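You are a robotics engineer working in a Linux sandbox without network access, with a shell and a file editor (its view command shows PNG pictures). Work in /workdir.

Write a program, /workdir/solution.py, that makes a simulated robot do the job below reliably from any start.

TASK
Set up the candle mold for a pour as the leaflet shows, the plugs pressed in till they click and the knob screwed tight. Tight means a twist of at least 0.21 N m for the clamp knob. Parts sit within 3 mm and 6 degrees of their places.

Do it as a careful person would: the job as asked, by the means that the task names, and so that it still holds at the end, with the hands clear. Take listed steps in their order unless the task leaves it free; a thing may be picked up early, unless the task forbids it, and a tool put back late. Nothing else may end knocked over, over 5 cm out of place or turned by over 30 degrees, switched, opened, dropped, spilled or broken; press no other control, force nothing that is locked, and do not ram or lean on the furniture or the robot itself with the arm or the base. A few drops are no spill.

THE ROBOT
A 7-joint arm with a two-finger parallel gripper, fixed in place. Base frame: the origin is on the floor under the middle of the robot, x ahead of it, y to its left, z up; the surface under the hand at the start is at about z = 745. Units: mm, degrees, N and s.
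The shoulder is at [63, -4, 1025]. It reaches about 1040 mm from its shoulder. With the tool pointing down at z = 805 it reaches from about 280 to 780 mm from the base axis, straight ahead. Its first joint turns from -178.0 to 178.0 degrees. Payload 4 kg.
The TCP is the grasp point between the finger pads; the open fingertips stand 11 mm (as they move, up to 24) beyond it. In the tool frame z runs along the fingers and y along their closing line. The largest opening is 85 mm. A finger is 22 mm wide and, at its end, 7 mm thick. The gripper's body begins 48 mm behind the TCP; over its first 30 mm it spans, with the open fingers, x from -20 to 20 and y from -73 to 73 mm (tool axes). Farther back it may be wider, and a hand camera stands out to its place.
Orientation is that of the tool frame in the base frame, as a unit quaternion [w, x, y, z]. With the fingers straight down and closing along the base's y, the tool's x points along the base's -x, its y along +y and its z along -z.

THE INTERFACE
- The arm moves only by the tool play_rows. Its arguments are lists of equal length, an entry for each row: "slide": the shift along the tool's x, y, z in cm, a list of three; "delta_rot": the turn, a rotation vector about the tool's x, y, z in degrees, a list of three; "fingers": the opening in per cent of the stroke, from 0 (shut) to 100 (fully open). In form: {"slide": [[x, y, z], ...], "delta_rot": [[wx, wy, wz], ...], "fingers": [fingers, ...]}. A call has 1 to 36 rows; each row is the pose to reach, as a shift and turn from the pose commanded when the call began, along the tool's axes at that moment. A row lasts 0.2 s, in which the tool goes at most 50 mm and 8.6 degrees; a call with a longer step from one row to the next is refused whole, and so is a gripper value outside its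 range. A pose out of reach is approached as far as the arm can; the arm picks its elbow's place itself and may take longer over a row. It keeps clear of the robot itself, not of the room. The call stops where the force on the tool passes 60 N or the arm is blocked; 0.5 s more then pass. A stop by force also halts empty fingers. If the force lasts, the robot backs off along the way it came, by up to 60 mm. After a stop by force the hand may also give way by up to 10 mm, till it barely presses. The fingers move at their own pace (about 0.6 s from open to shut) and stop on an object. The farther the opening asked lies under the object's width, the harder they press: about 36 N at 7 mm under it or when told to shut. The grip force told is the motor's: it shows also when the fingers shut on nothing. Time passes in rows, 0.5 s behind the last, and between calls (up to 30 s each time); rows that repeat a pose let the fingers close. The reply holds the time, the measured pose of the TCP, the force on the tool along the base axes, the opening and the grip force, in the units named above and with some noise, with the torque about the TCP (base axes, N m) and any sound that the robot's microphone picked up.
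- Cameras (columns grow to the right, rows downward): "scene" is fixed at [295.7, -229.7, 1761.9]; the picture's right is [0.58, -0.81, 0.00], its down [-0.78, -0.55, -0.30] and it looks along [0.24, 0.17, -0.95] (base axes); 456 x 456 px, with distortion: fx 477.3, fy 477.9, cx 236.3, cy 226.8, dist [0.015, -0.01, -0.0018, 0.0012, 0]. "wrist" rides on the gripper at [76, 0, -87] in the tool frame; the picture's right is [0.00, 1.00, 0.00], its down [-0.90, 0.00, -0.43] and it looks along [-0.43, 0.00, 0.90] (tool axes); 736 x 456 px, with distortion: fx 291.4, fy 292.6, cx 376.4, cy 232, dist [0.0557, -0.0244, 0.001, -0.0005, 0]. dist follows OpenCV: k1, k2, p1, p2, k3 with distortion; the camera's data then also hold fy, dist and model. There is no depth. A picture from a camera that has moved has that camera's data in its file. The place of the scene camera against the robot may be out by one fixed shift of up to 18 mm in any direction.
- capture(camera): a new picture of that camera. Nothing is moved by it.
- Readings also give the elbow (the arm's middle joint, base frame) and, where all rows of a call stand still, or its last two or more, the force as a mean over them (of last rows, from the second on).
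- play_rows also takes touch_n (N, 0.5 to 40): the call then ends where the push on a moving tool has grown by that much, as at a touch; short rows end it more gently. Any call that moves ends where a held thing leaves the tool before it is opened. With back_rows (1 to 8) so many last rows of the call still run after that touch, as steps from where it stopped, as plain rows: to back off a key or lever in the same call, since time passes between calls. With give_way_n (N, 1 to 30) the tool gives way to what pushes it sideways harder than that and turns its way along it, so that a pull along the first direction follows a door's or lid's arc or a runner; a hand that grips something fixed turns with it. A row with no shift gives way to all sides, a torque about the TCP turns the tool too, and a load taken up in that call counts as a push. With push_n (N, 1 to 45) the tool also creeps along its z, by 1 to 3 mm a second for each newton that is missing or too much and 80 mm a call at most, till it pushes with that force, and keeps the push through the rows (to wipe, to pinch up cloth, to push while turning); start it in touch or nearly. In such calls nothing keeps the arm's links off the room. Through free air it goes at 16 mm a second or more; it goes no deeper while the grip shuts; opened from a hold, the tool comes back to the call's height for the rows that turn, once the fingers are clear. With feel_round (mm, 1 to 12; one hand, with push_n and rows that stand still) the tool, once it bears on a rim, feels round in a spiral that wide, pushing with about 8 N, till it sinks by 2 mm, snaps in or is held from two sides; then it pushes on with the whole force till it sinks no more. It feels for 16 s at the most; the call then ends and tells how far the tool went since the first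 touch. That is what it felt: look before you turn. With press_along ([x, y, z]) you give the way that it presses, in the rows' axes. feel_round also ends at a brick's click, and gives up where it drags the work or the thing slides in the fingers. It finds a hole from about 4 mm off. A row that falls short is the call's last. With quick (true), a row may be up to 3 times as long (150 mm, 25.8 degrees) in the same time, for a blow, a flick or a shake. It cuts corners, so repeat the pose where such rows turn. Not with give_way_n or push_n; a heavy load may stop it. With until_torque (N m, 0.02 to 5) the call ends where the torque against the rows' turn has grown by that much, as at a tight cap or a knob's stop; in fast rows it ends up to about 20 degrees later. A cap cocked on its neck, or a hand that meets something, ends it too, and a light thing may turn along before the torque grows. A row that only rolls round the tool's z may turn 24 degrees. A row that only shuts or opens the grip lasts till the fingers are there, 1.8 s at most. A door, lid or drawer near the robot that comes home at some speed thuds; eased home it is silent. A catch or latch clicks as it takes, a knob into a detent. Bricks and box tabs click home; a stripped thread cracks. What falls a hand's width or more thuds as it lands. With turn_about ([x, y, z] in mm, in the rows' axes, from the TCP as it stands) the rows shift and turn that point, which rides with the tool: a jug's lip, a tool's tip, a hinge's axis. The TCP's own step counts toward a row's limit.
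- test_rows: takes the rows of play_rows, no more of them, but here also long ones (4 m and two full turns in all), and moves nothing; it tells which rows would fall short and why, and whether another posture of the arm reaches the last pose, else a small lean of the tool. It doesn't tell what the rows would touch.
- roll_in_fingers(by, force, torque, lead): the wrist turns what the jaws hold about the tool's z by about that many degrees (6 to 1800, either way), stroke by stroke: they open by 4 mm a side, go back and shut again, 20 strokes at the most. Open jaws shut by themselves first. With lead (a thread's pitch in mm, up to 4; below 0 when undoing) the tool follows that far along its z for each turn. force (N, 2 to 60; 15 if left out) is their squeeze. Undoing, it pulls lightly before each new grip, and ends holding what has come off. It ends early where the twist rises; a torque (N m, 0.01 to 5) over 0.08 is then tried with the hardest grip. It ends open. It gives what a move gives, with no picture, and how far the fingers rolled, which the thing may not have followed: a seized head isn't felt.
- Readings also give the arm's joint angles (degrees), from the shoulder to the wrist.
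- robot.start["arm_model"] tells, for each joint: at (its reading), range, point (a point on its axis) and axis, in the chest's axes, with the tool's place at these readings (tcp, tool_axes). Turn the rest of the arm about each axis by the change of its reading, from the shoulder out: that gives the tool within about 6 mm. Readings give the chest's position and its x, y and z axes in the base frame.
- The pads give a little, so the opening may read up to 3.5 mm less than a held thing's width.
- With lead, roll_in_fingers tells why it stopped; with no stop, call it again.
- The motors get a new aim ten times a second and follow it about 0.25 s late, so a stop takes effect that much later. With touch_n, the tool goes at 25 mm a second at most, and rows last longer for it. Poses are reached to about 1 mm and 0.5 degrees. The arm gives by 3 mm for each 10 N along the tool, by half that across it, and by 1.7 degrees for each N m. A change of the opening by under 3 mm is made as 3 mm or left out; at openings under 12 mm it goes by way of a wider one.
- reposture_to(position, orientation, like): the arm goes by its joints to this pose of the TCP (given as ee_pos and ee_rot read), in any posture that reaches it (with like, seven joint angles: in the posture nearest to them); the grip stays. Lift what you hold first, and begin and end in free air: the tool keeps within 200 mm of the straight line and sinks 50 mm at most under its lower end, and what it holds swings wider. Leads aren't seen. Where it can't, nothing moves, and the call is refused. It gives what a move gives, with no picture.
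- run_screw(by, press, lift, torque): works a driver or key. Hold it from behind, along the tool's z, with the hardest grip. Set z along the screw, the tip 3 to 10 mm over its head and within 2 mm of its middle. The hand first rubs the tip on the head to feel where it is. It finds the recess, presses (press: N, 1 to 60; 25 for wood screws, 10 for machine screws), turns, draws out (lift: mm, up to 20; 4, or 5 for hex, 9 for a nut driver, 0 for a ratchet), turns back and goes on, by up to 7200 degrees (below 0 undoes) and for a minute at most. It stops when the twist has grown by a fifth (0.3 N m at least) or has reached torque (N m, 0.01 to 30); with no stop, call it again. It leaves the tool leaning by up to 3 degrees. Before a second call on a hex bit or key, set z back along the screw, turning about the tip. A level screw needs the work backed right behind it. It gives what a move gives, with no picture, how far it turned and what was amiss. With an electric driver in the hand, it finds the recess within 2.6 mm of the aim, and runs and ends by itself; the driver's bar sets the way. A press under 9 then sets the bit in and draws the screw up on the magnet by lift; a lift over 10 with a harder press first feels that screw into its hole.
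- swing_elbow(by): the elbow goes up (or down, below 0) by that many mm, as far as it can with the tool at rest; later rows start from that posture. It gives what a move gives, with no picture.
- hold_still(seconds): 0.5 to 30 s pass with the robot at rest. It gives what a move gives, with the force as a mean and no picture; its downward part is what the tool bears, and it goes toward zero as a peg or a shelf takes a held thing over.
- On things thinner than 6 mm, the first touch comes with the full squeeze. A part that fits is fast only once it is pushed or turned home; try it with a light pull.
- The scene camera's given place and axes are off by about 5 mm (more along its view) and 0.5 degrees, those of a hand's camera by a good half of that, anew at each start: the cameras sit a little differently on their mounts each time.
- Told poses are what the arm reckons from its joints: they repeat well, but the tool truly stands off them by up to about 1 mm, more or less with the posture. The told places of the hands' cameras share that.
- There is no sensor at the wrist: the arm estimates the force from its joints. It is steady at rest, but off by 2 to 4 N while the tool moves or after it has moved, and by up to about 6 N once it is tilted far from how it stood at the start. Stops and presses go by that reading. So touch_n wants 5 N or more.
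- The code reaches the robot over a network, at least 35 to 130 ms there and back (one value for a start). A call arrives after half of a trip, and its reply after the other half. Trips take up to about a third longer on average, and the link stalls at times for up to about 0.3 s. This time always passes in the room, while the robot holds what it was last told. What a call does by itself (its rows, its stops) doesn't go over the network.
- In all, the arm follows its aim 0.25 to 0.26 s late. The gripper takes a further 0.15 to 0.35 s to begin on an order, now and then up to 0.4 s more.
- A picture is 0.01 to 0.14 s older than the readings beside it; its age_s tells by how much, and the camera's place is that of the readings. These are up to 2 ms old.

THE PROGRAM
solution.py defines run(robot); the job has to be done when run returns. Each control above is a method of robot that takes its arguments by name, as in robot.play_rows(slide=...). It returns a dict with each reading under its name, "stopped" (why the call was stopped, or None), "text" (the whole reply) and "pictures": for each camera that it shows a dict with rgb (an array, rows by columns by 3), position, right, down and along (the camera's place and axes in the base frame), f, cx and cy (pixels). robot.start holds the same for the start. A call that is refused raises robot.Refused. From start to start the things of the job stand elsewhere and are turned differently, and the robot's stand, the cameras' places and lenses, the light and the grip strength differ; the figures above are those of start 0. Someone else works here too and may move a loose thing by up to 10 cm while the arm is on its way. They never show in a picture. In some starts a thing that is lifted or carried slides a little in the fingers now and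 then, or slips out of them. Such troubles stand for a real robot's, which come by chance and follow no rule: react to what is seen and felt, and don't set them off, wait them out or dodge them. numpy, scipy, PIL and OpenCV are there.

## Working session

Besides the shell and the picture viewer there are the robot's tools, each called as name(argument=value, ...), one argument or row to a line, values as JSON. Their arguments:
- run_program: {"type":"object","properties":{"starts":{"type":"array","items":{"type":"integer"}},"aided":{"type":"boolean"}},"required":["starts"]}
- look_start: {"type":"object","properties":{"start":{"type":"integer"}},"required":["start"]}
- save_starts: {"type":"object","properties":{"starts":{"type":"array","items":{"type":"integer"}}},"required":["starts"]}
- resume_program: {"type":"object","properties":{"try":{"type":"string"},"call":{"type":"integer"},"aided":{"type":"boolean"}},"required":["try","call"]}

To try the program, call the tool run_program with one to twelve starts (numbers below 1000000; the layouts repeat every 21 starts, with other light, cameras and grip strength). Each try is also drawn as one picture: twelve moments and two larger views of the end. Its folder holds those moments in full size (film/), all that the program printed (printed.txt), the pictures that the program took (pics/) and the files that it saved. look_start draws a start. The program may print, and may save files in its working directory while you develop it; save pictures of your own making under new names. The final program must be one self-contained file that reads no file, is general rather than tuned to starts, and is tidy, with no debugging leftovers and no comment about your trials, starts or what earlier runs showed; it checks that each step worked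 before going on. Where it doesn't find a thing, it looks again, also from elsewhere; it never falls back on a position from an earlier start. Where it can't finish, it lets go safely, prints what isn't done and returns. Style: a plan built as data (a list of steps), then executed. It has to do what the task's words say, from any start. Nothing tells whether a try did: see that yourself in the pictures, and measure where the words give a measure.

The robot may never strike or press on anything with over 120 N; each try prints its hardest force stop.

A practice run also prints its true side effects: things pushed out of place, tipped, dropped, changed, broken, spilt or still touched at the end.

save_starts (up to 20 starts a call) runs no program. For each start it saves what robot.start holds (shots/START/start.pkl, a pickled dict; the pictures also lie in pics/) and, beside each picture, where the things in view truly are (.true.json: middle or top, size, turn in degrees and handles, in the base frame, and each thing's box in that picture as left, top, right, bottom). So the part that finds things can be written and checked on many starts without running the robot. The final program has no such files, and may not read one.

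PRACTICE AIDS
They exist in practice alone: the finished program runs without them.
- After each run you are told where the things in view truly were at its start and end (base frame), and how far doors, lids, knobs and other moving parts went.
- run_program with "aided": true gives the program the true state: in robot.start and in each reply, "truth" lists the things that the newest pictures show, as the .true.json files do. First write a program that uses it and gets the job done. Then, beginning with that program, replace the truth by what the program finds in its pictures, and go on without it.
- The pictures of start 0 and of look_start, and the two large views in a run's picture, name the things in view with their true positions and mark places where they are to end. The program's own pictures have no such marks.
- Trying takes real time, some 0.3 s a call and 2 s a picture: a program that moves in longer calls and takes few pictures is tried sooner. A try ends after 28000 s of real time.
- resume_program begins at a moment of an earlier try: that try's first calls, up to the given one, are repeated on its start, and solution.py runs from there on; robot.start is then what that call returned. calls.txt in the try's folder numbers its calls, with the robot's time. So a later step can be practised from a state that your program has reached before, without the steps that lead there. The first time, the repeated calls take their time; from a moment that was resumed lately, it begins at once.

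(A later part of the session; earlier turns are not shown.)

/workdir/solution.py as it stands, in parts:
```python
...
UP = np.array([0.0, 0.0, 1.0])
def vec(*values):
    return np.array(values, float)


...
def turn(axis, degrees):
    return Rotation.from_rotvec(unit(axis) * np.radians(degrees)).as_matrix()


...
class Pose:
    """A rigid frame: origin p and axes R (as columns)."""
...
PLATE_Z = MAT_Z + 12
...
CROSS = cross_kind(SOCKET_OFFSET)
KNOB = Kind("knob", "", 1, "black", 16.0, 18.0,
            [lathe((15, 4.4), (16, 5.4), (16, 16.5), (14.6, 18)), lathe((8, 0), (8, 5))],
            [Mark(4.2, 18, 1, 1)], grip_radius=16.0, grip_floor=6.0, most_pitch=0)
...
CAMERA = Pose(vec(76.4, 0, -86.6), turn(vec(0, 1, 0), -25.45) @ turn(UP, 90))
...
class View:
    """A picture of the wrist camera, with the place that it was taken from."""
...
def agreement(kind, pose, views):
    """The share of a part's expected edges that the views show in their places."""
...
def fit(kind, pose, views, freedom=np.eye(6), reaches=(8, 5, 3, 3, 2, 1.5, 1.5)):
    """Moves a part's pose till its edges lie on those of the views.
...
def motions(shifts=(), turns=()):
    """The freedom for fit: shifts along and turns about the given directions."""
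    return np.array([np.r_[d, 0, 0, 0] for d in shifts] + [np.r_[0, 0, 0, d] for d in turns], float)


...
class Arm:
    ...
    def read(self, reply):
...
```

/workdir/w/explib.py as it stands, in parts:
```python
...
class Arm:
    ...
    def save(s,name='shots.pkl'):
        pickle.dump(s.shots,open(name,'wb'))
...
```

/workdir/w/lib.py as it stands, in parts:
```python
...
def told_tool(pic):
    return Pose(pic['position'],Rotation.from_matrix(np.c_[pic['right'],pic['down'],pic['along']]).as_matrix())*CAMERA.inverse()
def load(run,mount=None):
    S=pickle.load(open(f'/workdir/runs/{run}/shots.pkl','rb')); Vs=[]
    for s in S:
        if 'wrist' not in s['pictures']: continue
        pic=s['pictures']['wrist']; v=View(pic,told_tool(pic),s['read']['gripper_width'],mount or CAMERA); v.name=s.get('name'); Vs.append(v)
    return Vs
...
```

run_program(
  starts=[5000,5005,5007,5009,5011,5013,5015,5016],
)

```text
start 5000: the program ran to its end; ended at 1124 s after 528 calls; force stops 0; side effects: none; picture: runs/024_start5000/film.png
truly, at the start (base frame, mm): wick pin middle [760.0, 56.0, 797.0], turned -90.0 degrees; wide mold tube middle [739.0, 407.0, 789.0], turned -111.0 degrees; wide centering ring middle [479.0, 129.0, 753.0], turned 113.0 degrees; wick pin middle [760.0, 16.0, 797.0], turned -90.0 degrees; slim mold tube middle [717.0, -6.0, 789.0], turned 126.0 degrees; slim centering ring middle [611.0, 56.0, 762.0], turned 20.0 degrees; wick pin middle [760.0, -24.0, 797.0], turned -90.0 degrees; slim mold tube middle [476.0, 358.0, 763.0], turned -90.0 degrees; slim centering ring middle [430.0, 39.0, 753.0], turned 137.0 degrees; wick pin middle [760.0, -64.0, 797.0], turned -90.0 degrees; wide mold tube middle [717.0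, 563.0, 789.0], turned 167.0 degrees; wide centering ring middle [763.0, 112.0, 762.0], turned -111.0 degrees; clamp cross middle [603.0, -144.0, 762.0], turned -1.0 degrees; wide mold plug middle [560.0, 511.0, 764.0], turned -148.0 degrees; slim mold plug middle [594.0, 353.0, 764.0], turned -35.0 degrees; slim mold plug middle [759.0, 226.0, 764.0], turned -138.0 degrees
truly, at the end (base frame, mm): wick pin middle [670.0, 229.0, 816.0], turned -47.0 degrees; wide mold tube middle [670.0, 228.0, 807.0], turned 134.0 degrees; wide centering ring middle [592.0, 151.0, 844.0], turned 180.0 degrees; wick pin middle [592.0, 152.0, 816.0], turned -76.0 degrees; slim mold tube middle [593.0, 229.0, 807.0], turned 136.0 degrees; slim centering ring middle [593.0, 229.0, 844.0], turned 89.0 degrees; wick pin middle [593.0, 229.0, 816.0], turned -66.0 degrees; slim mold tube middle [669.0, 152.0, 807.0], turned -104.0 degrees; slim centering ring middle [669.0, 152.0, 844.0], turned 91.0 degrees; wick pin middle [669.0, 152.0, 816.0], turned -103.0 degrees; wide mold tube middle [592.0, 152.0, 807.0], turned -97.0 degrees; wide centering ring middle [670.0, 228.0, 844.0], turned -4.0 degrees; clamp cross middle [631.0, 190.0, 860.0], turned 90.0 degrees; wide mold plug middle [592.0, 152.0, 776.0], turned 167.0 degrees; slim mold plug middle [593.0, 229.0, 776.0], turned -69.0 degrees; slim mold plug middle [669.0, 152.0, 776.0], turned -70.0 degrees
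step 17 (cross): the cross is not in the fingers
step 17 (cross): the cross is not in the fingers
The knob is tight after 5.9 turns.
The mold is set up.

start 5005: the program ran to its end; ended at 1191 s after 563 calls; force stops 0; side effects: none; picture: runs/024_start5005/film.png
truly, at the start (base frame, mm): wick pin middle [710.0, -44.0, 797.0], turned -90.0 degrees; wide mold tube middle [708.0, 220.0, 789.0], turned 88.0 degrees; wide centering ring middle [400.0, 37.0, 753.0], turned -136.0 degrees; wick pin middle [710.0, -84.0, 797.0], turned -90.0 degrees; slim mold tube middle [643.0, 289.0, 789.0], turned 76.0 degrees; slim centering ring middle [582.0, 244.0, 762.0], turned -77.0 degrees; wick pin middle [710.0, -124.0, 797.0], turned -90.0 degrees; slim mold tube middle [448.0, 270.0, 763.0], turned -94.0 degrees; slim centering ring middle [459.0, -102.0, 753.0], turned 152.0 degrees; wick pin middle [710.0, -164.0, 797.0], turned -90.0 degrees; wide mold tube middle [668.0, 383.0, 789.0], turned -103.0 degrees; wide centering ring middle [591.0, -114.0, 762.0], turned -154.0 degrees; clamp cross middle [586.0, -296.0, 761.0], turned -132.0 degrees; wide mold plug middle [439.0, 169.0, 755.0], turned 123.0 degrees; slim mold plug middle [538.0, 409.0, 764.0], turned -157.0 degrees; slim mold plug middle [644.0, 220.0, 764.0], turned 114.0 degrees
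truly, at the end (base frame, mm): wick pin middle [619.0, 51.0, 816.0], turned -61.0 degrees; wide mold tube middle [617.0, 128.0, 807.0], turned 136.0 degrees; wide centering ring middle [541.0, 50.0, 844.0], turned -90.0 degrees; wick pin middle [617.0, 128.0, 816.0], turned -66.0 degrees; slim mold tube middle [540.0, 127.0, 807.0], turned 41.0 degrees; slim centering ring middle [540.0, 127.0, 844.0], turned -89.0 degrees; wick pin middle [541.0, 50.0, 816.0], turned -75.0 degrees; slim mold tube middle [618.0, 51.0, 807.0], turned -109.0 degrees; slim centering ring middle [618.0, 51.0, 844.0], turned 89.0 degrees; wick pin middle [540.0, 127.0, 816.0], turned -83.0 degrees; wide mold tube middle [542.0, 50.0, 807.0], turned -65.0 degrees; wide centering ring middle [618.0, 128.0, 844.0], turned -90.0 degrees; clamp cross middle [580.0, 89.0, 860.0], turned -1.0 degrees; wide mold plug middle [617.0, 128.0, 776.0], turned 96.0 degrees; slim mold plug middle [540.0, 127.0, 776.0], turned -110.0 degrees; slim mold plug middle [619.0, 51.0, 776.0], turned 161.0 degrees
step 5 (pin): the pin is not in the fingers
step 8 (pin): the pin is not in the fingers
step 8 (pin): the pin is not seen in its place
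The knob is tight after 5.9 turns.
The mold is set up.

start 5007: the program ran to its end; ended at 873 s after 413 calls; force stops 0; side effects: none; picture: runs/024_start5007/film.png
truly, at the start (base frame, mm): wide mold tube middle [700.0, 345.0, 789.0], turned -90.0 degrees; wide centering ring middle [519.0, 8.0, 762.0], turned -87.0 degrees; slim mold tube middle [678.0, 285.0, 789.0], turned -164.0 degrees; slim centering ring middle [640.0, -71.0, 762.0], turned 94.0 degrees; slim mold tube middle [650.0, 432.0, 789.0], turned -77.0 degrees; slim centering ring middle [531.0, -90.0, 762.0], turned -170.0 degrees; wick pin middle [710.0, -114.0, 797.0], turned -90.0 degrees; wide mold tube middle [686.0, 515.0, 789.0], turned 63.0 degrees; wide centering ring middle [711.0, 95.0, 762.0], turned -98.0 degrees; clamp cross middle [560.0, -244.0, 761.0], turned -63.0 degrees; wide mold plug middle [410.0, 290.0, 755.0], turned -165.0 degrees; slim mold plug middle [561.0, 412.0, 764.0], turned 10.0 degrees; slim mold plug middle [711.0, 215.0, 764.0], turned 164.0 degrees; wide mold plug middle [579.0, 320.0, 764.0], turned -59.0 degrees; clamp knob middle [760.0, -162.0, 763.0], turned 52.0 degrees
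truly, at the end (base frame, mm): wick pin middle [619.0, 179.0, 816.0], turned -74.0 degrees; wide mold tube middle [619.0, 178.0, 807.0], turned 128.0 degrees; wide centering ring middle [542.0, 102.0, 844.0], turned -89.0 degrees; wick pin middle [542.0, 102.0, 816.0], turned -82.0 degrees; slim mold tube middle [542.0, 178.0, 807.0], turned 180.0 degrees; slim centering ring middle [541.0, 178.0, 844.0], turned 91.0 degrees; wick pin middle [542.0, 179.0, 816.0], turned -90.0 degrees; slim mold tube middle [619.0, 101.0, 807.0], turned -144.0 degrees; slim centering ring middle [618.0, 101.0, 844.0], turned 179.0 degrees; wick pin middle [619.0, 102.0, 816.0], turned -82.0 degrees; wide mold tube middle [542.0, 102.0, 807.0], turned 100.0 degrees; wide centering ring middle [619.0, 178.0, 844.0], turned -89.0 degrees; clamp cross middle [580.0, 140.0, 860.0], turned 90.0 degrees; wide mold plug middle [619.0, 179.0, 776.0], turned 150.0 degrees; slim mold plug middle [542.0, 179.0, 776.0], turned 57.0 degrees; slim mold plug middle [619.0, 102.0, 776.0], turned 83.0 degrees
The knob is tight after 6.0 turns.
The mold is set up.

start 5009: the program ran to its end; ended at 918 s after 425 calls; force stops 0; side effects: none; picture: runs/024_start5009/film.png
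truly, at the start (base frame, mm): wick pin middle [710.0, 6.0, 797.0], turned -90.0 degrees; wide mold tube middle [706.0, 169.0, 789.0], turned 169.0 degrees; wide centering ring middle [419.0, 124.0, 753.0], turned 86.0 degrees; wick pin middle [710.0, -34.0, 797.0], turned -90.0 degrees; slim mold tube middle [627.0, 263.0, 789.0], turned -96.0 degrees; slim centering ring middle [593.0, -77.0, 762.0], turned 78.0 degrees; wick pin middle [710.0, -74.0, 797.0], turned -90.0 degrees; slim mold tube middle [627.0, 491.0, 789.0], turned 114.0 degrees; slim centering ring middle [478.0, -93.0, 759.0], turned -45.0 degrees; wick pin middle [710.0, -114.0, 797.0], turned -90.0 degrees; wide mold tube middle [746.0, 459.0, 789.0], turned 18.0 degrees; wide centering ring middle [658.0, -61.0, 762.0], turned -71.0 degrees; clamp cross middle [541.0, -244.0, 761.0], turned 120.0 degrees; wide mold plug middle [478.0, 349.0, 762.0], turned -101.0 degrees; slim mold plug middle [505.0, 440.0, 764.0], turned -76.0 degrees; slim mold plug middle [718.0, 94.0, 764.0], turned 79.0 degrees
truly, at the end (base frame, mm): wick pin middle [619.0, 179.0, 816.0], turned -82.0 degrees; wide mold tube middle [619.0, 178.0, 807.0], turned -140.0 degrees; wide centering ring middle [542.0, 102.0, 844.0], turned 1.0 degrees; wick pin middle [542.0, 102.0, 816.0], turned -84.0 degrees; slim mold tube middle [542.0, 179.0, 807.0], turned -134.0 degrees; slim centering ring middle [542.0, 179.0, 844.0], turned 90.0 degrees; wick pin middle [542.0, 179.0, 816.0], turned -82.0 degrees; slim mold tube middle [619.0, 102.0, 807.0], turned 172.0 degrees; slim centering ring middle [619.0, 102.0, 844.0], turned -90.0 degrees; wick pin middle [619.0, 102.0, 816.0], turned -82.0 degrees; wide mold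 tube middle [542.0, 102.0, 807.0], turned 61.0 degrees; wide centering ring middle [619.0, 179.0, 844.0], turned -90.0 degrees; clamp cross middle [580.0, 140.0, 860.0], turned -89.0 degrees; wide mold plug middle [542.0, 102.0, 776.0], turned 172.0 degrees; slim mold plug middle [542.0, 179.0, 776.0], turned -29.0 degrees; slim mold plug middle [619.0, 102.0, 776.0], turned 133.0 degrees
The knob is tight after 6.0 turns.
The mold is set up.

start 5011: the program ran to its end; ended at 950 s after 445 calls; force stops 0; side effects: none; picture: runs/024_start5011/film.png
truly, at the start (base frame, mm): wick pin middle [710.0, 106.0, 797.0], turned -90.0 degrees; wide mold tube middle [719.0, 463.0, 789.0], turned 45.0 degrees; wide centering ring middle [417.0, 126.0, 753.0], turned -5.0 degrees; wick pin middle [710.0, 66.0, 797.0], turned -90.0 degrees; slim mold tube middle [711.0, 214.0, 789.0], turned 64.0 degrees; slim centering ring middle [699.0, 314.0, 762.0], turned 59.0 degrees; wick pin middle [710.0, 26.0, 797.0], turned -90.0 degrees; slim mold tube middle [356.0, 388.0, 780.0], turned 22.0 degrees; slim centering ring middle [558.0, 21.0, 762.0], turned 154.0 degrees; wick pin middle [710.0, -14.0, 797.0], turned -90.0 degrees; wide mold tube middle [764.0, 538.0, 789.0], turned -102.0 degrees; wide centering ring middle [653.0, 113.0, 762.0], turned -127.0 degrees; clamp cross middle [602.0, -122.0, 762.0], turned 115.0 degrees; wide mold plug middle [426.0, 471.0, 755.0], turned 112.0 degrees; slim mold plug middle [556.0, 495.0, 764.0], turned 6.0 degrees; slim mold plug middle [743.0, 152.0, 764.0], turned -69.0 degrees
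truly, at the end (base frame, mm): wick pin middle [619.0, 279.0, 816.0], turned -80.0 degrees; wide mold tube middle [619.0, 279.0, 807.0], turned -90.0 degrees; wide centering ring middle [542.0, 201.0, 844.0], turned 0.0 degrees; wick pin middle [542.0, 202.0, 816.0], turned -97.0 degrees; slim mold tube middle [542.0, 279.0, 807.0], turned 49.0 degrees; slim centering ring middle [619.0, 202.0, 844.0], turned 0.0 degrees; wick pin middle [542.0, 279.0, 816.0], turned -99.0 degrees; slim mold tube middle [619.0, 201.0, 807.0], turned -52.0 degrees; slim centering ring middle [542.0, 278.0, 844.0], turned 179.0 degrees; wick pin middle [619.0, 202.0, 816.0], turned -88.0 degrees; wide mold tube middle [542.0, 202.0, 807.0], turned 160.0 degrees; wide centering ring middle [618.0, 279.0, 844.0], turned -89.0 degrees; clamp cross middle [581.0, 240.0, 860.0], turned 180.0 degrees; wide mold plug middle [619.0, 279.0, 776.0], turned 48.0 degrees; slim mold plug middle [542.0, 279.0, 776.0], turned -27.0 degrees; slim mold plug middle [619.0, 202.0, 776.0], turned -174.0 degrees
The knob is tight after 6.0 turns.
The mold is set up.

start 5013: the program ran to its end; ended at 910 s after 424 calls; force stops 0; side effects: none; picture: runs/024_start5013/film.png
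truly, at the start (base frame, mm): wick pin middle [710.0, -94.0, 797.0], turned -90.0 degrees; wide mold tube middle [687.0, 256.0, 789.0], turned -59.0 degrees; wide centering ring middle [525.0, -97.0, 762.0], turned 125.0 degrees; wick pin middle [710.0, -134.0, 797.0], turned -90.0 degrees; slim mold tube middle [705.0, 150.0, 789.0], turned 123.0 degrees; slim centering ring middle [712.0, 81.0, 762.0], turned 143.0 degrees; wick pin middle [710.0, -174.0, 797.0], turned -90.0 degrees; slim mold tube middle [414.0, 4.0, 780.0], turned -64.0 degrees; slim centering ring middle [379.0, -111.0, 753.0], turned 152.0 degrees; wick pin middle [710.0, -214.0, 797.0], turned -90.0 degrees; wide mold tube middle [697.0, 395.0, 789.0], turned 147.0 degrees; wide centering ring middle [711.0, -26.0, 762.0], turned 160.0 degrees; clamp cross middle [492.0, -294.0, 762.0], turned 78.0 degrees; wide mold plug middle [501.0, 344.0, 764.0], turned -150.0 degrees; slim mold plug middle [595.0, 412.0, 764.0], turned 152.0 degrees; slim mold plug middle [646.0, 163.0, 764.0], turned 90.0 degrees
truly, at the end (base frame, mm): wick pin middle [619.0, 79.0, 816.0], turned -67.0 degrees; wide mold tube middle [619.0, 78.0, 807.0], turned -12.0 degrees; wide centering ring middle [541.0, 2.0, 844.0], turned -179.0 degrees; wick pin middle [542.0, 79.0, 816.0], turned -128.0 degrees; slim mold tube middle [542.0, 78.0, 807.0], turned 113.0 degrees; slim centering ring middle [541.0, 78.0, 844.0], turned 90.0 degrees; wick pin middle [619.0, 1.0, 816.0], turned -68.0 degrees; slim mold tube middle [619.0, 2.0, 807.0], turned -85.0 degrees; slim centering ring middle [618.0, 1.0, 844.0], turned 90.0 degrees; wick pin middle [542.0, 2.0, 816.0], turned -51.0 degrees; wide mold tube middle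 [542.0, 2.0, 807.0], turned -176.0 degrees; wide centering ring middle [619.0, 78.0, 844.0], turned 179.0 degrees; clamp cross middle [580.0, 40.0, 860.0], turned -180.0 degrees; wide mold plug middle [619.0, 79.0, 776.0], turned 162.0 degrees; slim mold plug middle [542.0, 79.0, 776.0], turned 19.0 degrees; slim mold plug middle [619.0, 2.0, 776.0], turned 160.0 degrees
The knob is tight after 6.1 turns.
The mold is set up.

start 5015: the program ran to its end; ended at 933 s after 449 calls; force stops 0; side effects: none; picture: runs/024_start5015/film.png
truly, at the start (base frame, mm): wick pin middle [710.0, -94.0, 797.0], turned -90.0 degrees; wide mold tube middle [734.0, 102.0, 789.0], turned -31.0 degrees; wide centering ring middle [540.0, -95.0, 762.0], turned -90.0 degrees; wick pin middle [710.0, -134.0, 797.0], turned -90.0 degrees; slim mold tube middle [732.0, 170.0, 789.0], turned 0.0 degrees; slim centering ring middle [691.0, -21.0, 762.0], turned 82.0 degrees; wick pin middle [710.0, -174.0, 797.0], turned -90.0 degrees; slim mold tube middle [538.0, 328.0, 789.0], turned 114.0 degrees; slim centering ring middle [559.0, -397.0, 753.0], turned -140.0 degrees; wick pin middle [710.0, -214.0, 797.0], turned -90.0 degrees; wide mold tube middle [753.0, 342.0, 789.0], turned -178.0 degrees; wide centering ring middle [635.0, -155.0, 762.0], turned -180.0 degrees; clamp cross middle [492.0, -247.0, 762.0], turned -93.0 degrees; wide mold plug middle [630.0, 417.0, 764.0], turned -21.0 degrees; slim mold plug middle [422.0, 231.0, 755.0], turned 4.0 degrees; slim mold plug middle [656.0, -78.0, 764.0], turned 77.0 degrees
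truly, at the end (base frame, mm): wick pin middle [619.0, 78.0, 816.0], turned -75.0 degrees; wide mold tube middle [619.0, 78.0, 807.0], turned -11.0 degrees; wide centering ring middle [541.0, 2.0, 844.0], turned -1.0 degrees; wick pin middle [542.0, 2.0, 816.0], turned -83.0 degrees; slim mold tube middle [541.0, 78.0, 807.0], turned -10.0 degrees; slim centering ring middle [618.0, 1.0, 844.0], turned 90.0 degrees; wick pin middle [542.0, 78.0, 816.0], turned -43.0 degrees; slim mold tube middle [619.0, 2.0, 807.0], turned 54.0 degrees; slim centering ring middle [542.0, 78.0, 844.0], turned -179.0 degrees; wick pin middle [619.0, 1.0, 816.0], turned -133.0 degrees; wide mold tube middle [541.0, 2.0, 807.0], turned -142.0 degrees; wide centering ring middle [619.0, 78.0, 844.0], turned -180.0 degrees; clamp cross middle [580.0, 40.0, 860.0], turned 0.0 degrees; wide mold plug middle [542.0, 2.0, 776.0], turned 30.0 degrees; slim mold plug middle [542.0, 78.0, 776.0], turned 47.0 degrees; slim mold plug middle [619.0, 1.0, 776.0], turned 74.0 degrees
step 7 (pin): the pin is not in the fingers
step 8 (pin): the pin is not in the fingers
The knob is tight after 6.1 turns.
The mold is set up.

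start 5016: the program ran to its end; ended at 1085 s after 503 calls; force stops 0; side effects: none; picture: runs/024_start5016/film.png
truly, at the start (base frame, mm): wick pin middle [710.0, 6.0, 797.0], turned -90.0 degrees; wide mold tube middle [700.0, 345.0, 789.0], turned -90.0 degrees; wide centering ring middle [499.0, 15.0, 762.0], turned -158.0 degrees; wick pin middle [710.0, -34.0, 797.0], turned -90.0 degrees; slim mold tube middle [700.0, 270.0, 789.0], turned -90.0 degrees; slim centering ring middle [744.0, 123.0, 762.0], turned 116.0 degrees; wick pin middle [710.0, -74.0, 797.0], turned -90.0 degrees; slim mold tube middle [413.0, 242.0, 780.0], turned -57.0 degrees; slim centering ring middle [493.0, -58.0, 762.0], turned 160.0 degrees; wick pin middle [710.0, -114.0, 797.0], turned -90.0 degrees; wide mold tube middle [787.0, 438.0, 785.0], turned 37.0 degrees; wide centering ring middle [654.0, -13.0, 762.0], turned 26.0 degrees; clamp cross middle [517.0, -195.0, 762.0], turned -100.0 degrees; wide mold plug middle [502.0, 365.0, 764.0], turned -151.0 degrees; slim mold plug middle [526.0, 458.0, 764.0], turned 7.0 degrees; slim mold plug middle [615.0, 270.0, 764.0], turned -90.0 degrees
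truly, at the end (base frame, mm): wick pin middle [618.0, 178.0, 816.0], turned -70.0 degrees; wide mold tube middle [619.0, 178.0, 807.0], turned -109.0 degrees; wide centering ring middle [541.0, 101.0, 844.0], turned 179.0 degrees; wick pin middle [541.0, 101.0, 816.0], turned -85.0 degrees; slim mold tube middle [541.0, 178.0, 807.0], turned -105.0 degrees; slim centering ring middle [618.0, 101.0, 844.0], turned 91.0 degrees; wick pin middle [541.0, 178.0, 816.0], turned -82.0 degrees; slim mold tube middle [618.0, 101.0, 807.0], turned -109.0 degrees; slim centering ring middle [541.0, 178.0, 844.0], turned 179.0 degrees; wick pin middle [618.0, 101.0, 816.0], turned -84.0 degrees; wide mold tube middle [541.0, 101.0, 807.0], turned 7.0 degrees; wide centering ring middle [618.0, 178.0, 844.0], turned 1.0 degrees; clamp cross middle [580.0, 140.0, 860.0], turned 0.0 degrees; wide mold plug middle [618.0, 178.0, 776.0], turned 162.0 degrees; slim mold plug middle [618.0, 101.0, 776.0], turned -31.0 degrees; slim mold plug middle [541.0, 178.0, 776.0], turned -27.0 degrees
The knob is tight after 5.9 turns.
The mold is set up.
```

```bash
cd /workdir; cat > w/ends.py <<'EOF'
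import sys,glob,numpy as np
from PIL import Image, ImageDraw
T=[]
for r in sys.argv[1:]:
    f=sorted(glob.glob(r+'/pics/*_wrist.png'))[-1]
    im=Image.open(f).convert('RGB').crop((226,120,526,380)).resize((390,338),Image.LANCZOS)
    im=Image.fromarray(np.clip(np.array(im)*1.3,0,255).astype('uint8')); ImageDraw.Draw(im).text((4,4),r.split('/')[-1],fill=(255,255,0)); T.append(np.array(im))
while len(T)%4: T.append(T[0]*0)
Image.fromarray(np.vstack([np.hstack(T[i:i+4]) for i in range(0,len(T),4)])).save('w/m.png')
EOF
python w/ends.py runs/024_*
```

```text
(no output)
```

View /workdir/w/m.png

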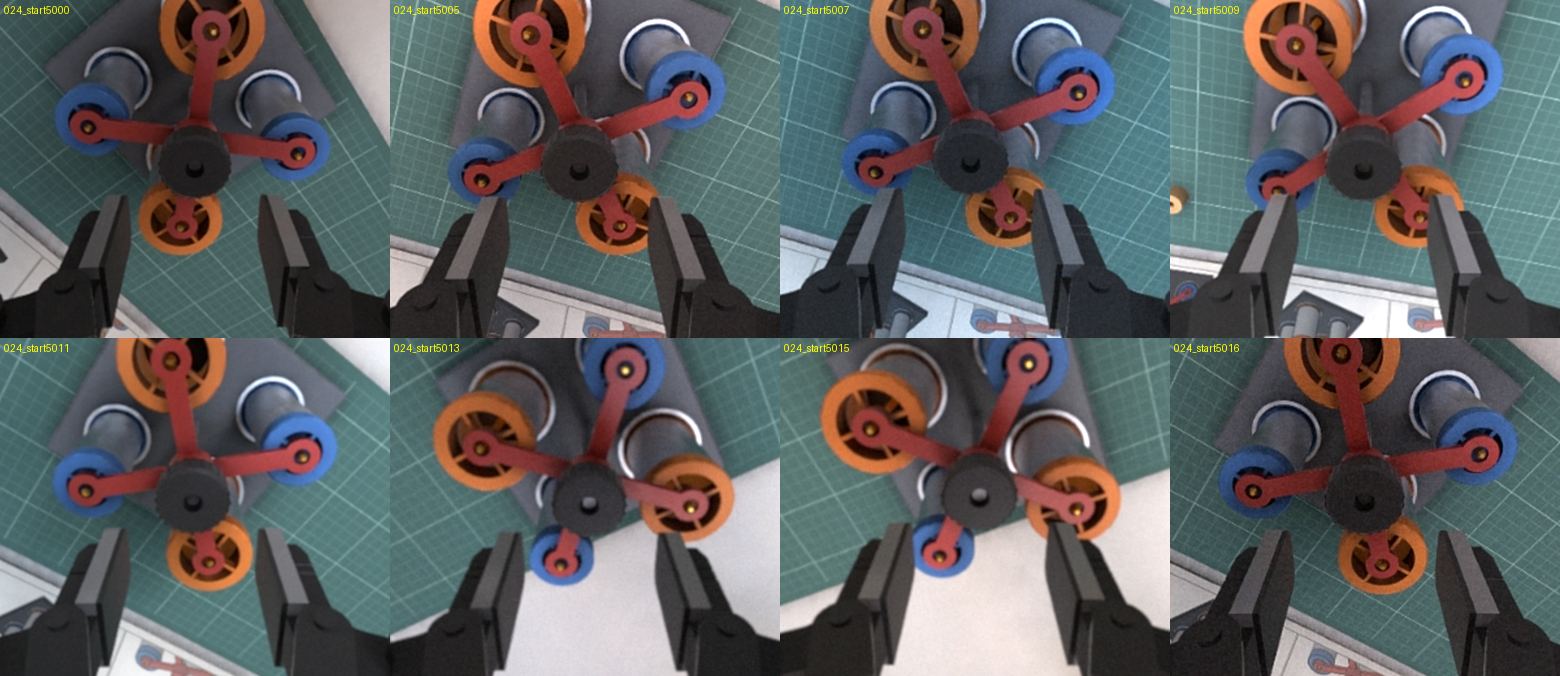

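run_program(
  starts=[20,6010,6012,6014,6018,6020],
)

```text
start 20: the program ran to its end; ended at 869 s after 413 calls; force stops 0; side effects: none; picture: runs/025_start20/film.png
truly, at the start (base frame, mm): wick pin middle [760.0, 56.0, 797.0], turned -90.0 degrees; wide mold tube middle [680.0, 409.0, 789.0], turned -54.0 degrees; wide centering ring middle [590.0, 55.0, 762.0], turned -90.0 degrees; wick pin middle [760.0, 16.0, 797.0], turned -90.0 degrees; slim mold tube middle [752.0, 148.0, 789.0], turned 66.0 degrees; slim centering ring middle [665.0, 55.0, 762.0], turned -90.0 degrees; wick pin middle [760.0, -24.0, 797.0], turned -90.0 degrees; slim mold tube middle [624.0, 528.0, 789.0], turned -75.0 degrees; slim centering ring middle [615.0, -170.0, 762.0], turned 80.0 degrees; wick pin middle [760.0, -64.0, 797.0], turned -90.0 degrees; wide mold tube middle [718.0, 557.0, 789.0], turned -79.0 degrees; wide centering ring middle [665.0, -15.0, 762.0], turned -90.0 degrees; clamp cross middle [507.0, -56.0, 759.0], turned 1.0 degrees; wide mold plug middle [466.0, 51.0, 755.0], turned -157.0 degrees; slim mold plug middle [547.0, 485.0, 764.0], turned -9.0 degrees; slim mold plug middle [757.0, 216.0, 764.0], turned -128.0 degrees
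truly, at the end (base frame, mm): wick pin middle [669.0, 229.0, 816.0], turned -106.0 degrees; wide mold tube middle [669.0, 229.0, 807.0], turned 171.0 degrees; wide centering ring middle [592.0, 152.0, 844.0], turned 0.0 degrees; wick pin middle [592.0, 152.0, 816.0], turned -67.0 degrees; slim mold tube middle [592.0, 229.0, 807.0], turned 58.0 degrees; slim centering ring middle [669.0, 151.0, 844.0], turned 2.0 degrees; wick pin middle [592.0, 229.0, 816.0], turned -90.0 degrees; slim mold tube middle [668.0, 151.0, 807.0], turned -15.0 degrees; slim centering ring middle [593.0, 228.0, 844.0], turned 88.0 degrees; wick pin middle [669.0, 152.0, 816.0], turned -98.0 degrees; wide mold tube middle [592.0, 151.0, 807.0], turned -58.0 degrees; wide centering ring middle [669.0, 229.0, 844.0], turned 0.0 degrees; clamp cross middle [630.0, 190.0, 860.0], turned -1.0 degrees; wide mold plug middle [669.0, 229.0, 776.0], turned -165.0 degrees; slim mold plug middle [592.0, 229.0, 776.0], turned -46.0 degrees; slim mold plug middle [669.0, 152.0, 776.0], turned -15.0 degrees
The knob is tight after 6.0 turns.
The mold is set up.

start 6010: the program ran to its end; ended at 894 s after 417 calls; force stops 0; side effects: none; picture: runs/025_start6010/film.png
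truly, at the start (base frame, mm): wide mold tube middle [720.0, 260.0, 789.0], turned 149.0 degrees; wide centering ring middle [506.0, -85.0, 762.0], turned 15.0 degrees; slim mold tube middle [704.0, 83.0, 789.0], turned 2.0 degrees; slim centering ring middle [718.0, 6.0, 762.0], turned 129.0 degrees; slim mold tube middle [376.0, 227.0, 780.0], turned -178.0 degrees; slim centering ring middle [577.0, -363.0, 753.0], turned 150.0 degrees; wide mold tube middle [698.0, 380.0, 789.0], turned -163.0 degrees; wide centering ring middle [615.0, -165.0, 762.0], turned -90.0 degrees; clamp cross middle [511.0, -187.0, 762.0], turned 86.0 degrees; wide mold plug middle [540.0, 170.0, 764.0], turned -90.0 degrees; slim mold plug middle [584.0, 334.0, 764.0], turned 21.0 degrees; slim mold plug middle [678.0, 164.0, 764.0], turned -157.0 degrees; wide mold plug middle [615.0, 245.0, 764.0], turned -90.0 degrees; clamp knob middle [824.0, -298.0, 754.0], turned -102.0 degrees; mold base middle [580.0, 40.0, 818.0], turned -90.0 degrees; mold parts board middle [625.0, 40.0, 756.0], turned -90.0 degrees
truly, at the end (base frame, mm): wick pin middle [619.0, 79.0, 816.0], turned -75.0 degrees; wide mold tube middle [618.0, 79.0, 807.0], turned 21.0 degrees; wide centering ring middle [541.0, 1.0, 844.0], turned 0.0 degrees; wick pin middle [542.0, 1.0, 816.0], turned -82.0 degrees; slim mold tube middle [542.0, 78.0, 807.0], turned -8.0 degrees; slim centering ring middle [542.0, 78.0, 844.0], turned 88.0 degrees; wick pin middle [542.0, 79.0, 816.0], turned -83.0 degrees; slim mold tube middle [619.0, 1.0, 807.0], turned 122.0 degrees; slim centering ring middle [618.0, 1.0, 844.0], turned 179.0 degrees; wick pin middle [619.0, 2.0, 816.0], turned -83.0 degrees; wide mold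 tube middle [542.0, 1.0, 807.0], turned -126.0 degrees; wide centering ring middle [618.0, 78.0, 844.0], turned -87.0 degrees; clamp cross middle [580.0, 40.0, 860.0], turned 89.0 degrees; wide mold plug middle [619.0, 79.0, 776.0], turned -120.0 degrees; slim mold plug middle [542.0, 78.0, 776.0], turned 72.0 degrees; slim mold plug middle [619.0, 2.0, 776.0], turned 144.0 degrees
The knob is tight after 6.1 turns.
The mold is set up.

start 6012: the program ran to its end; ended at 948 s after 466 calls; force stops 0; side effects: none; picture: runs/025_start6012/film.png
truly, at the start (base frame, mm): wick pin middle [760.0, 6.0, 797.0], turned -90.0 degrees; wide mold tube middle [750.0, 345.0, 789.0], turned -90.0 degrees; wide centering ring middle [563.0, 15.0, 762.0], turned -141.0 degrees; wick pin middle [760.0, -34.0, 797.0], turned -90.0 degrees; slim mold tube middle [777.0, 72.0, 789.0], turned 126.0 degrees; slim centering ring middle [749.0, 153.0, 762.0], turned 130.0 degrees; wick pin middle [760.0, -74.0, 797.0], turned -90.0 degrees; slim mold tube middle [429.0, 254.0, 780.0], turned 14.0 degrees; slim centering ring middle [528.0, -154.0, 759.0], turned -45.0 degrees; wick pin middle [760.0, -114.0, 797.0], turned -90.0 degrees; wide mold tube middle [784.0, 405.0, 789.0], turned 1.0 degrees; wide centering ring middle [645.0, -59.0, 762.0], turned -131.0 degrees; clamp cross middle [681.0, -255.0, 760.0], turned -144.0 degrees; wide mold plug middle [445.0, 113.0, 755.0], turned 57.0 degrees; slim mold plug middle [649.0, 377.0, 764.0], turned 13.0 degrees; slim mold plug middle [753.0, 285.0, 764.0], turned -167.0 degrees
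truly, at the end (base frame, mm): wick pin middle [669.0, 179.0, 816.0], turned -119.0 degrees; wide mold tube middle [669.0, 178.0, 807.0], turned 133.0 degrees; wide centering ring middle [591.0, 102.0, 844.0], turned 180.0 degrees; wick pin middle [592.0, 101.0, 816.0], turned -82.0 degrees; slim mold tube middle [669.0, 101.0, 807.0], turned 89.0 degrees; slim centering ring middle [592.0, 178.0, 844.0], turned 91.0 degrees; wick pin middle [592.0, 178.0, 816.0], turned -81.0 degrees; slim mold tube middle [592.0, 178.0, 807.0], turned -23.0 degrees; slim centering ring middle [668.0, 101.0, 844.0], turned 90.0 degrees; wick pin middle [669.0, 101.0, 816.0], turned -96.0 degrees; wide mold tube middle [592.0, 102.0, 807.0], turned 44.0 degrees; wide centering ring middle [669.0, 178.0, 844.0], turned -90.0 degrees; clamp cross middle [630.0, 140.0, 860.0], turned 0.0 degrees; wide mold plug middle [669.0, 179.0, 776.0], turned 29.0 degrees; slim mold plug middle [592.0, 179.0, 776.0], turned -16.0 degrees; slim mold plug middle [669.0, 102.0, 776.0], turned -148.0 degrees
step 3 (slim plug): the slim plug is not in the fingers
The knob is tight after 6.1 turns.
The mold is set up.

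start 6014: the program ran to its end; ended at 891 s after 424 calls; force stops 0; side effects: none; picture: runs/025_start6014/film.png
truly, at the start (base frame, mm): wick pin middle [710.0, 56.0, 797.0], turned -90.0 degrees; wide mold tube middle [700.0, 395.0, 789.0], turned -90.0 degrees; wide centering ring middle [504.0, 54.0, 762.0], turned -107.0 degrees; wick pin middle [710.0, 16.0, 797.0], turned -90.0 degrees; slim mold tube middle [634.0, 379.0, 789.0], turned 54.0 degrees; slim centering ring middle [629.0, 56.0, 762.0], turned -97.0 degrees; wick pin middle [710.0, -24.0, 797.0], turned -90.0 degrees; slim mold tube middle [581.0, 544.0, 789.0], turned 5.0 degrees; slim centering ring middle [498.0, -99.0, 762.0], turned -47.0 degrees; wick pin middle [710.0, -64.0, 797.0], turned -90.0 degrees; wide mold tube middle [741.0, 557.0, 789.0], turned -165.0 degrees; wide centering ring middle [615.0, -15.0, 762.0], turned -90.0 degrees; clamp cross middle [637.0, -108.0, 762.0], turned 7.0 degrees; wide mold plug middle [585.0, 463.0, 764.0], turned -109.0 degrees; slim mold plug middle [399.0, 441.0, 755.0], turned -121.0 degrees; slim mold plug middle [722.0, 149.0, 764.0], turned -177.0 degrees
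truly, at the end (base frame, mm): wick pin middle [619.0, 229.0, 816.0], turned -83.0 degrees; wide mold tube middle [619.0, 229.0, 807.0], turned 135.0 degrees; wide centering ring middle [541.0, 152.0, 844.0], turned -90.0 degrees; wick pin middle [542.0, 152.0, 816.0], turned -67.0 degrees; slim mold tube middle [542.0, 229.0, 807.0], turned 20.0 degrees; slim centering ring middle [618.0, 152.0, 844.0], turned 0.0 degrees; wick pin middle [542.0, 229.0, 816.0], turned -90.0 degrees; slim mold tube middle [619.0, 152.0, 807.0], turned 50.0 degrees; slim centering ring middle [541.0, 229.0, 844.0], turned -90.0 degrees; wick pin middle [619.0, 152.0, 816.0], turned -90.0 degrees; wide mold tube middle [542.0, 152.0, 807.0], turned -180.0 degrees; wide centering ring middle [619.0, 229.0, 844.0], turned -90.0 degrees; clamp cross middle [581.0, 190.0, 860.0], turned 90.0 degrees; wide mold plug middle [542.0, 152.0, 776.0], turned 135.0 degrees; slim mold plug middle [542.0, 229.0, 776.0], turned -168.0 degrees; slim mold plug middle [619.0, 152.0, 776.0], turned 150.0 degrees
step 2 (wide plug): the wide plug is not in the fingers
The knob is tight after 6.1 turns.
The mold is set up.

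start 6018: the program ran to its end; ended at 962 s after 468 calls; force stops 0; side effects: none; picture: runs/025_start6018/film.png
truly, at the start (base frame, mm): wick pin middle [710.0, -44.0, 797.0], turned -90.0 degrees; wide mold tube middle [620.0, 292.0, 789.0], turned -149.0 degrees; wide centering ring middle [459.0, 68.0, 753.0], turned 1.0 degrees; wick pin middle [710.0, -84.0, 797.0], turned -90.0 degrees; slim mold tube middle [745.0, 137.0, 789.0], turned -84.0 degrees; slim centering ring middle [615.0, -45.0, 762.0], turned -90.0 degrees; wick pin middle [710.0, -124.0, 797.0], turned -90.0 degrees; slim mold tube middle [574.0, 437.0, 789.0], turned 142.0 degrees; slim centering ring middle [437.0, -67.0, 753.0], turned -169.0 degrees; wick pin middle [710.0, -164.0, 797.0], turned -90.0 degrees; wide mold tube middle [776.0, 504.0, 768.0], turned 148.0 degrees; wide centering ring middle [615.0, -115.0, 762.0], turned -90.0 degrees; clamp cross middle [624.0, -324.0, 758.0], turned 92.0 degrees; wide mold plug middle [511.0, 214.0, 764.0], turned -170.0 degrees; slim mold plug middle [499.0, 293.0, 764.0], turned 133.0 degrees; slim mold plug middle [716.0, 49.0, 764.0], turned -160.0 degrees
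truly, at the end (base frame, mm): wick pin middle [619.0, 51.0, 816.0], turned -6.0 degrees; wide mold tube middle [619.0, 129.0, 807.0], turned -109.0 degrees; wide centering ring middle [542.0, 52.0, 844.0], turned -1.0 degrees; wick pin middle [619.0, 129.0, 816.0], turned -75.0 degrees; slim mold tube middle [619.0, 51.0, 807.0], turned -107.0 degrees; slim centering ring middle [541.0, 128.0, 844.0], turned 0.0 degrees; wick pin middle [542.0, 52.0, 816.0], turned -75.0 degrees; slim mold tube middle [542.0, 128.0, 807.0], turned 105.0 degrees; slim centering ring middle [618.0, 52.0, 844.0], turned -180.0 degrees; wick pin middle [542.0, 128.0, 816.0], turned -82.0 degrees; wide mold tube middle [541.0, 52.0, 807.0], turned 110.0 degrees; wide centering ring middle [618.0, 129.0, 844.0], turned 1.0 degrees; clamp cross middle [580.0, 90.0, 860.0], turned 180.0 degrees; wide mold plug middle [619.0, 129.0, 776.0], turned 153.0 degrees; slim mold plug middle [542.0, 129.0, 776.0], turned -157.0 degrees; slim mold plug middle [619.0, 52.0, 776.0], turned -178.0 degrees
step 5 (pin): the pin is not in the fingers
The knob is tight after 6.1 turns.
The mold is set up.

start 6020: the program ran to its end; ended at 1032 s after 497 calls; force stops 0; side effects: none; picture: runs/025_start6020/film.png
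truly, at the start (base frame, mm): wick pin middle [710.0, 106.0, 797.0], turned -90.0 degrees; wide mold tube middle [619.0, 448.0, 789.0], turned 116.0 degrees; wide centering ring middle [427.0, 253.0, 753.0], turned 111.0 degrees; wick pin middle [710.0, 66.0, 797.0], turned -90.0 degrees; slim mold tube middle [693.0, 145.0, 789.0], turned -97.0 degrees; slim centering ring middle [615.0, 105.0, 762.0], turned -90.0 degrees; wick pin middle [710.0, 26.0, 797.0], turned -90.0 degrees; slim mold tube middle [426.0, 458.0, 762.0], turned -93.0 degrees; slim centering ring middle [477.0, 28.0, 758.0], turned 107.0 degrees; wick pin middle [710.0, -14.0, 797.0], turned -90.0 degrees; wide mold tube middle [730.0, 535.0, 789.0], turned -34.0 degrees; wide centering ring middle [615.0, 35.0, 762.0], turned -90.0 degrees; clamp cross middle [592.0, -116.0, 762.0], turned 71.0 degrees; wide mold plug middle [610.0, 562.0, 764.0], turned 166.0 degrees; slim mold plug middle [511.0, 539.0, 764.0], turned -70.0 degrees; slim mold plug middle [739.0, 248.0, 764.0], turned -154.0 degrees
truly, at the end (base frame, mm): wick pin middle [619.0, 202.0, 816.0], turned -29.0 degrees; wide mold tube middle [619.0, 279.0, 807.0], turned -33.0 degrees; wide centering ring middle [542.0, 202.0, 844.0], turned 1.0 degrees; wick pin middle [619.0, 279.0, 816.0], turned -104.0 degrees; slim mold tube middle [542.0, 279.0, 807.0], turned -106.0 degrees; slim centering ring middle [542.0, 279.0, 844.0], turned -179.0 degrees; wick pin middle [542.0, 202.0, 816.0], turned -75.0 degrees; slim mold tube middle [619.0, 201.0, 807.0], turned -129.0 degrees; slim centering ring middle [619.0, 201.0, 844.0], turned 1.0 degrees; wick pin middle [542.0, 279.0, 816.0], turned -70.0 degrees; wide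 mold tube middle [542.0, 201.0, 807.0], turned 92.0 degrees; wide centering ring middle [618.0, 279.0, 844.0], turned -91.0 degrees; clamp cross middle [581.0, 241.0, 860.0], turned 90.0 degrees; wide mold plug middle [542.0, 202.0, 776.0], turned 82.0 degrees; slim mold plug middle [542.0, 279.0, 776.0], turned -113.0 degrees; slim mold plug middle [619.0, 202.0, 776.0], turned 91.0 degrees
The knob is tight after 5.9 turns.
The mold is set up.
```

```bash
cd /workdir; python w/ends.py runs/025_*; cat > w/q3.py <<'EOF'
exec(open('/workdir/w/lib.py').read())
from PIL import Image
B={5000:(631,190),5005:(580,89),5007:(580,140),5009:(580,140),5011:(581,240),5013:(580,40),5015:(580,40),5016:(580,140),20:(630,190),6010:(580,40),6012:(630,140),6014:(581,190),6018:(580,90),6020:(581,241)}
for r in sorted(glob.glob('/workdir/runs/02[45]_*')):
    f=sorted(glob.glob(r+'/pics/*_wrist.png'))[-1]; pic=json.load(open(f[:-4]+'.json')); pic['rgb']=np.array(Image.open(f).convert('RGB'))
    pic.setdefault('f',pic.get('fx'))
    v=View(pic,told_tool(pic),46,CAMERA); b=B[int(r.split('start')[1])]
    c=fit(CROSS,Pose(vec(*b,PLATE_Z+86.1),turn(UP,45)),[v],motions(np.eye(3),[UP]))
    ks=[fit(KNOB,Pose(c.p+UP*h),[v],motions([UP]),(5,3,2,1.5,1.5)) for h in (14,17,20,23)]
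    k=max(ks,key=lambda k:agreement(KNOB,k,[v]))
    print(r.split('/')[-1],'cross',round(agreement(CROSS,c,[v]),2),'gap knob to hub top',round(k.p[2]-c.p[2]-16,1),round(agreement(KNOB,k,[v]),2))
EOF
python w/q3.py; md5sum solution.py w/final_024.py; for r in runs/024_* runs/025_*; do cmp -s $r/solution.py solution.py || echo differs $r; done; grep -c "not in the fingers" runs/02[45]_*/printed.txt | grep -v ':0'; grep -n 'open(\|pickle\|truth\|import ' solution.py
```

```text
024_start5000 cross 0.64 gap knob to hub top 0.5 0.71
024_start5005 cross 0.64 gap knob to hub top -0.7 0.71
024_start5007 cross 0.62 gap knob to hub top 0.8 0.63
024_start5009 cross 0.59 gap knob to hub top 0.4 0.72
024_start5011 cross 0.62 gap knob to hub top 0.6 0.72
024_start5013 cross 0.6 gap knob to hub top -0.0 0.53
024_start5015 cross 0.6 gap knob to hub top 0.2 0.66
024_start5016 cross 0.62 gap knob to hub top -0.5 0.76
025_start20 cross 0.6 gap knob to hub top -1.4 0.67
025_start6010 cross 0.59 gap knob to hub top -0.7 0.66
025_start6012 cross 0.62 gap knob to hub top -0.5 0.66
025_start6014 cross 0.59 gap knob to hub top 0.0 0.77
025_start6018 cross 0.62 gap knob to hub top -0.4 0.65
025_start6020 cross 0.61 gap knob to hub top -0.1 0.63
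7f6ecd2b5b01a13630d2f3c919e884d8  solution.py
7f6ecd2b5b01a13630d2f3c919e884d8  w/final_024.py
runs/024_start5000/printed.txt:2
runs/024_start5005/printed.txt:2
runs/024_start5015/printed.txt:2
runs/025_start6012/printed.txt:1
runs/025_start6014/printed.txt:1
runs/025_start6018/printed.txt:1
7:import itertools
8:from dataclasses import dataclass
10:import cv2
11:import numpy as np
12:from scipy import ndimage
13:from scipy.optimize import least_squares
14:from scipy.spatial.transform import Rotation
```

View /workdir/w/m.png

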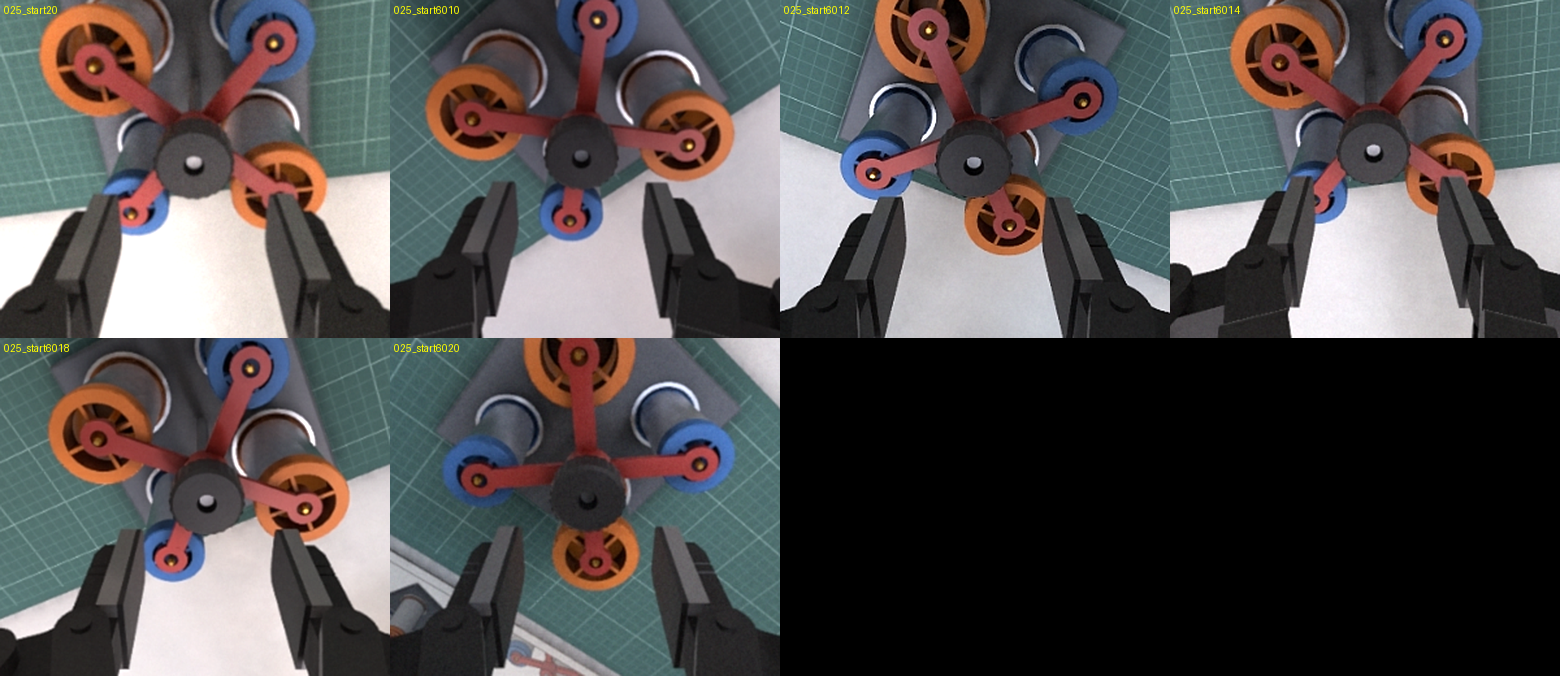

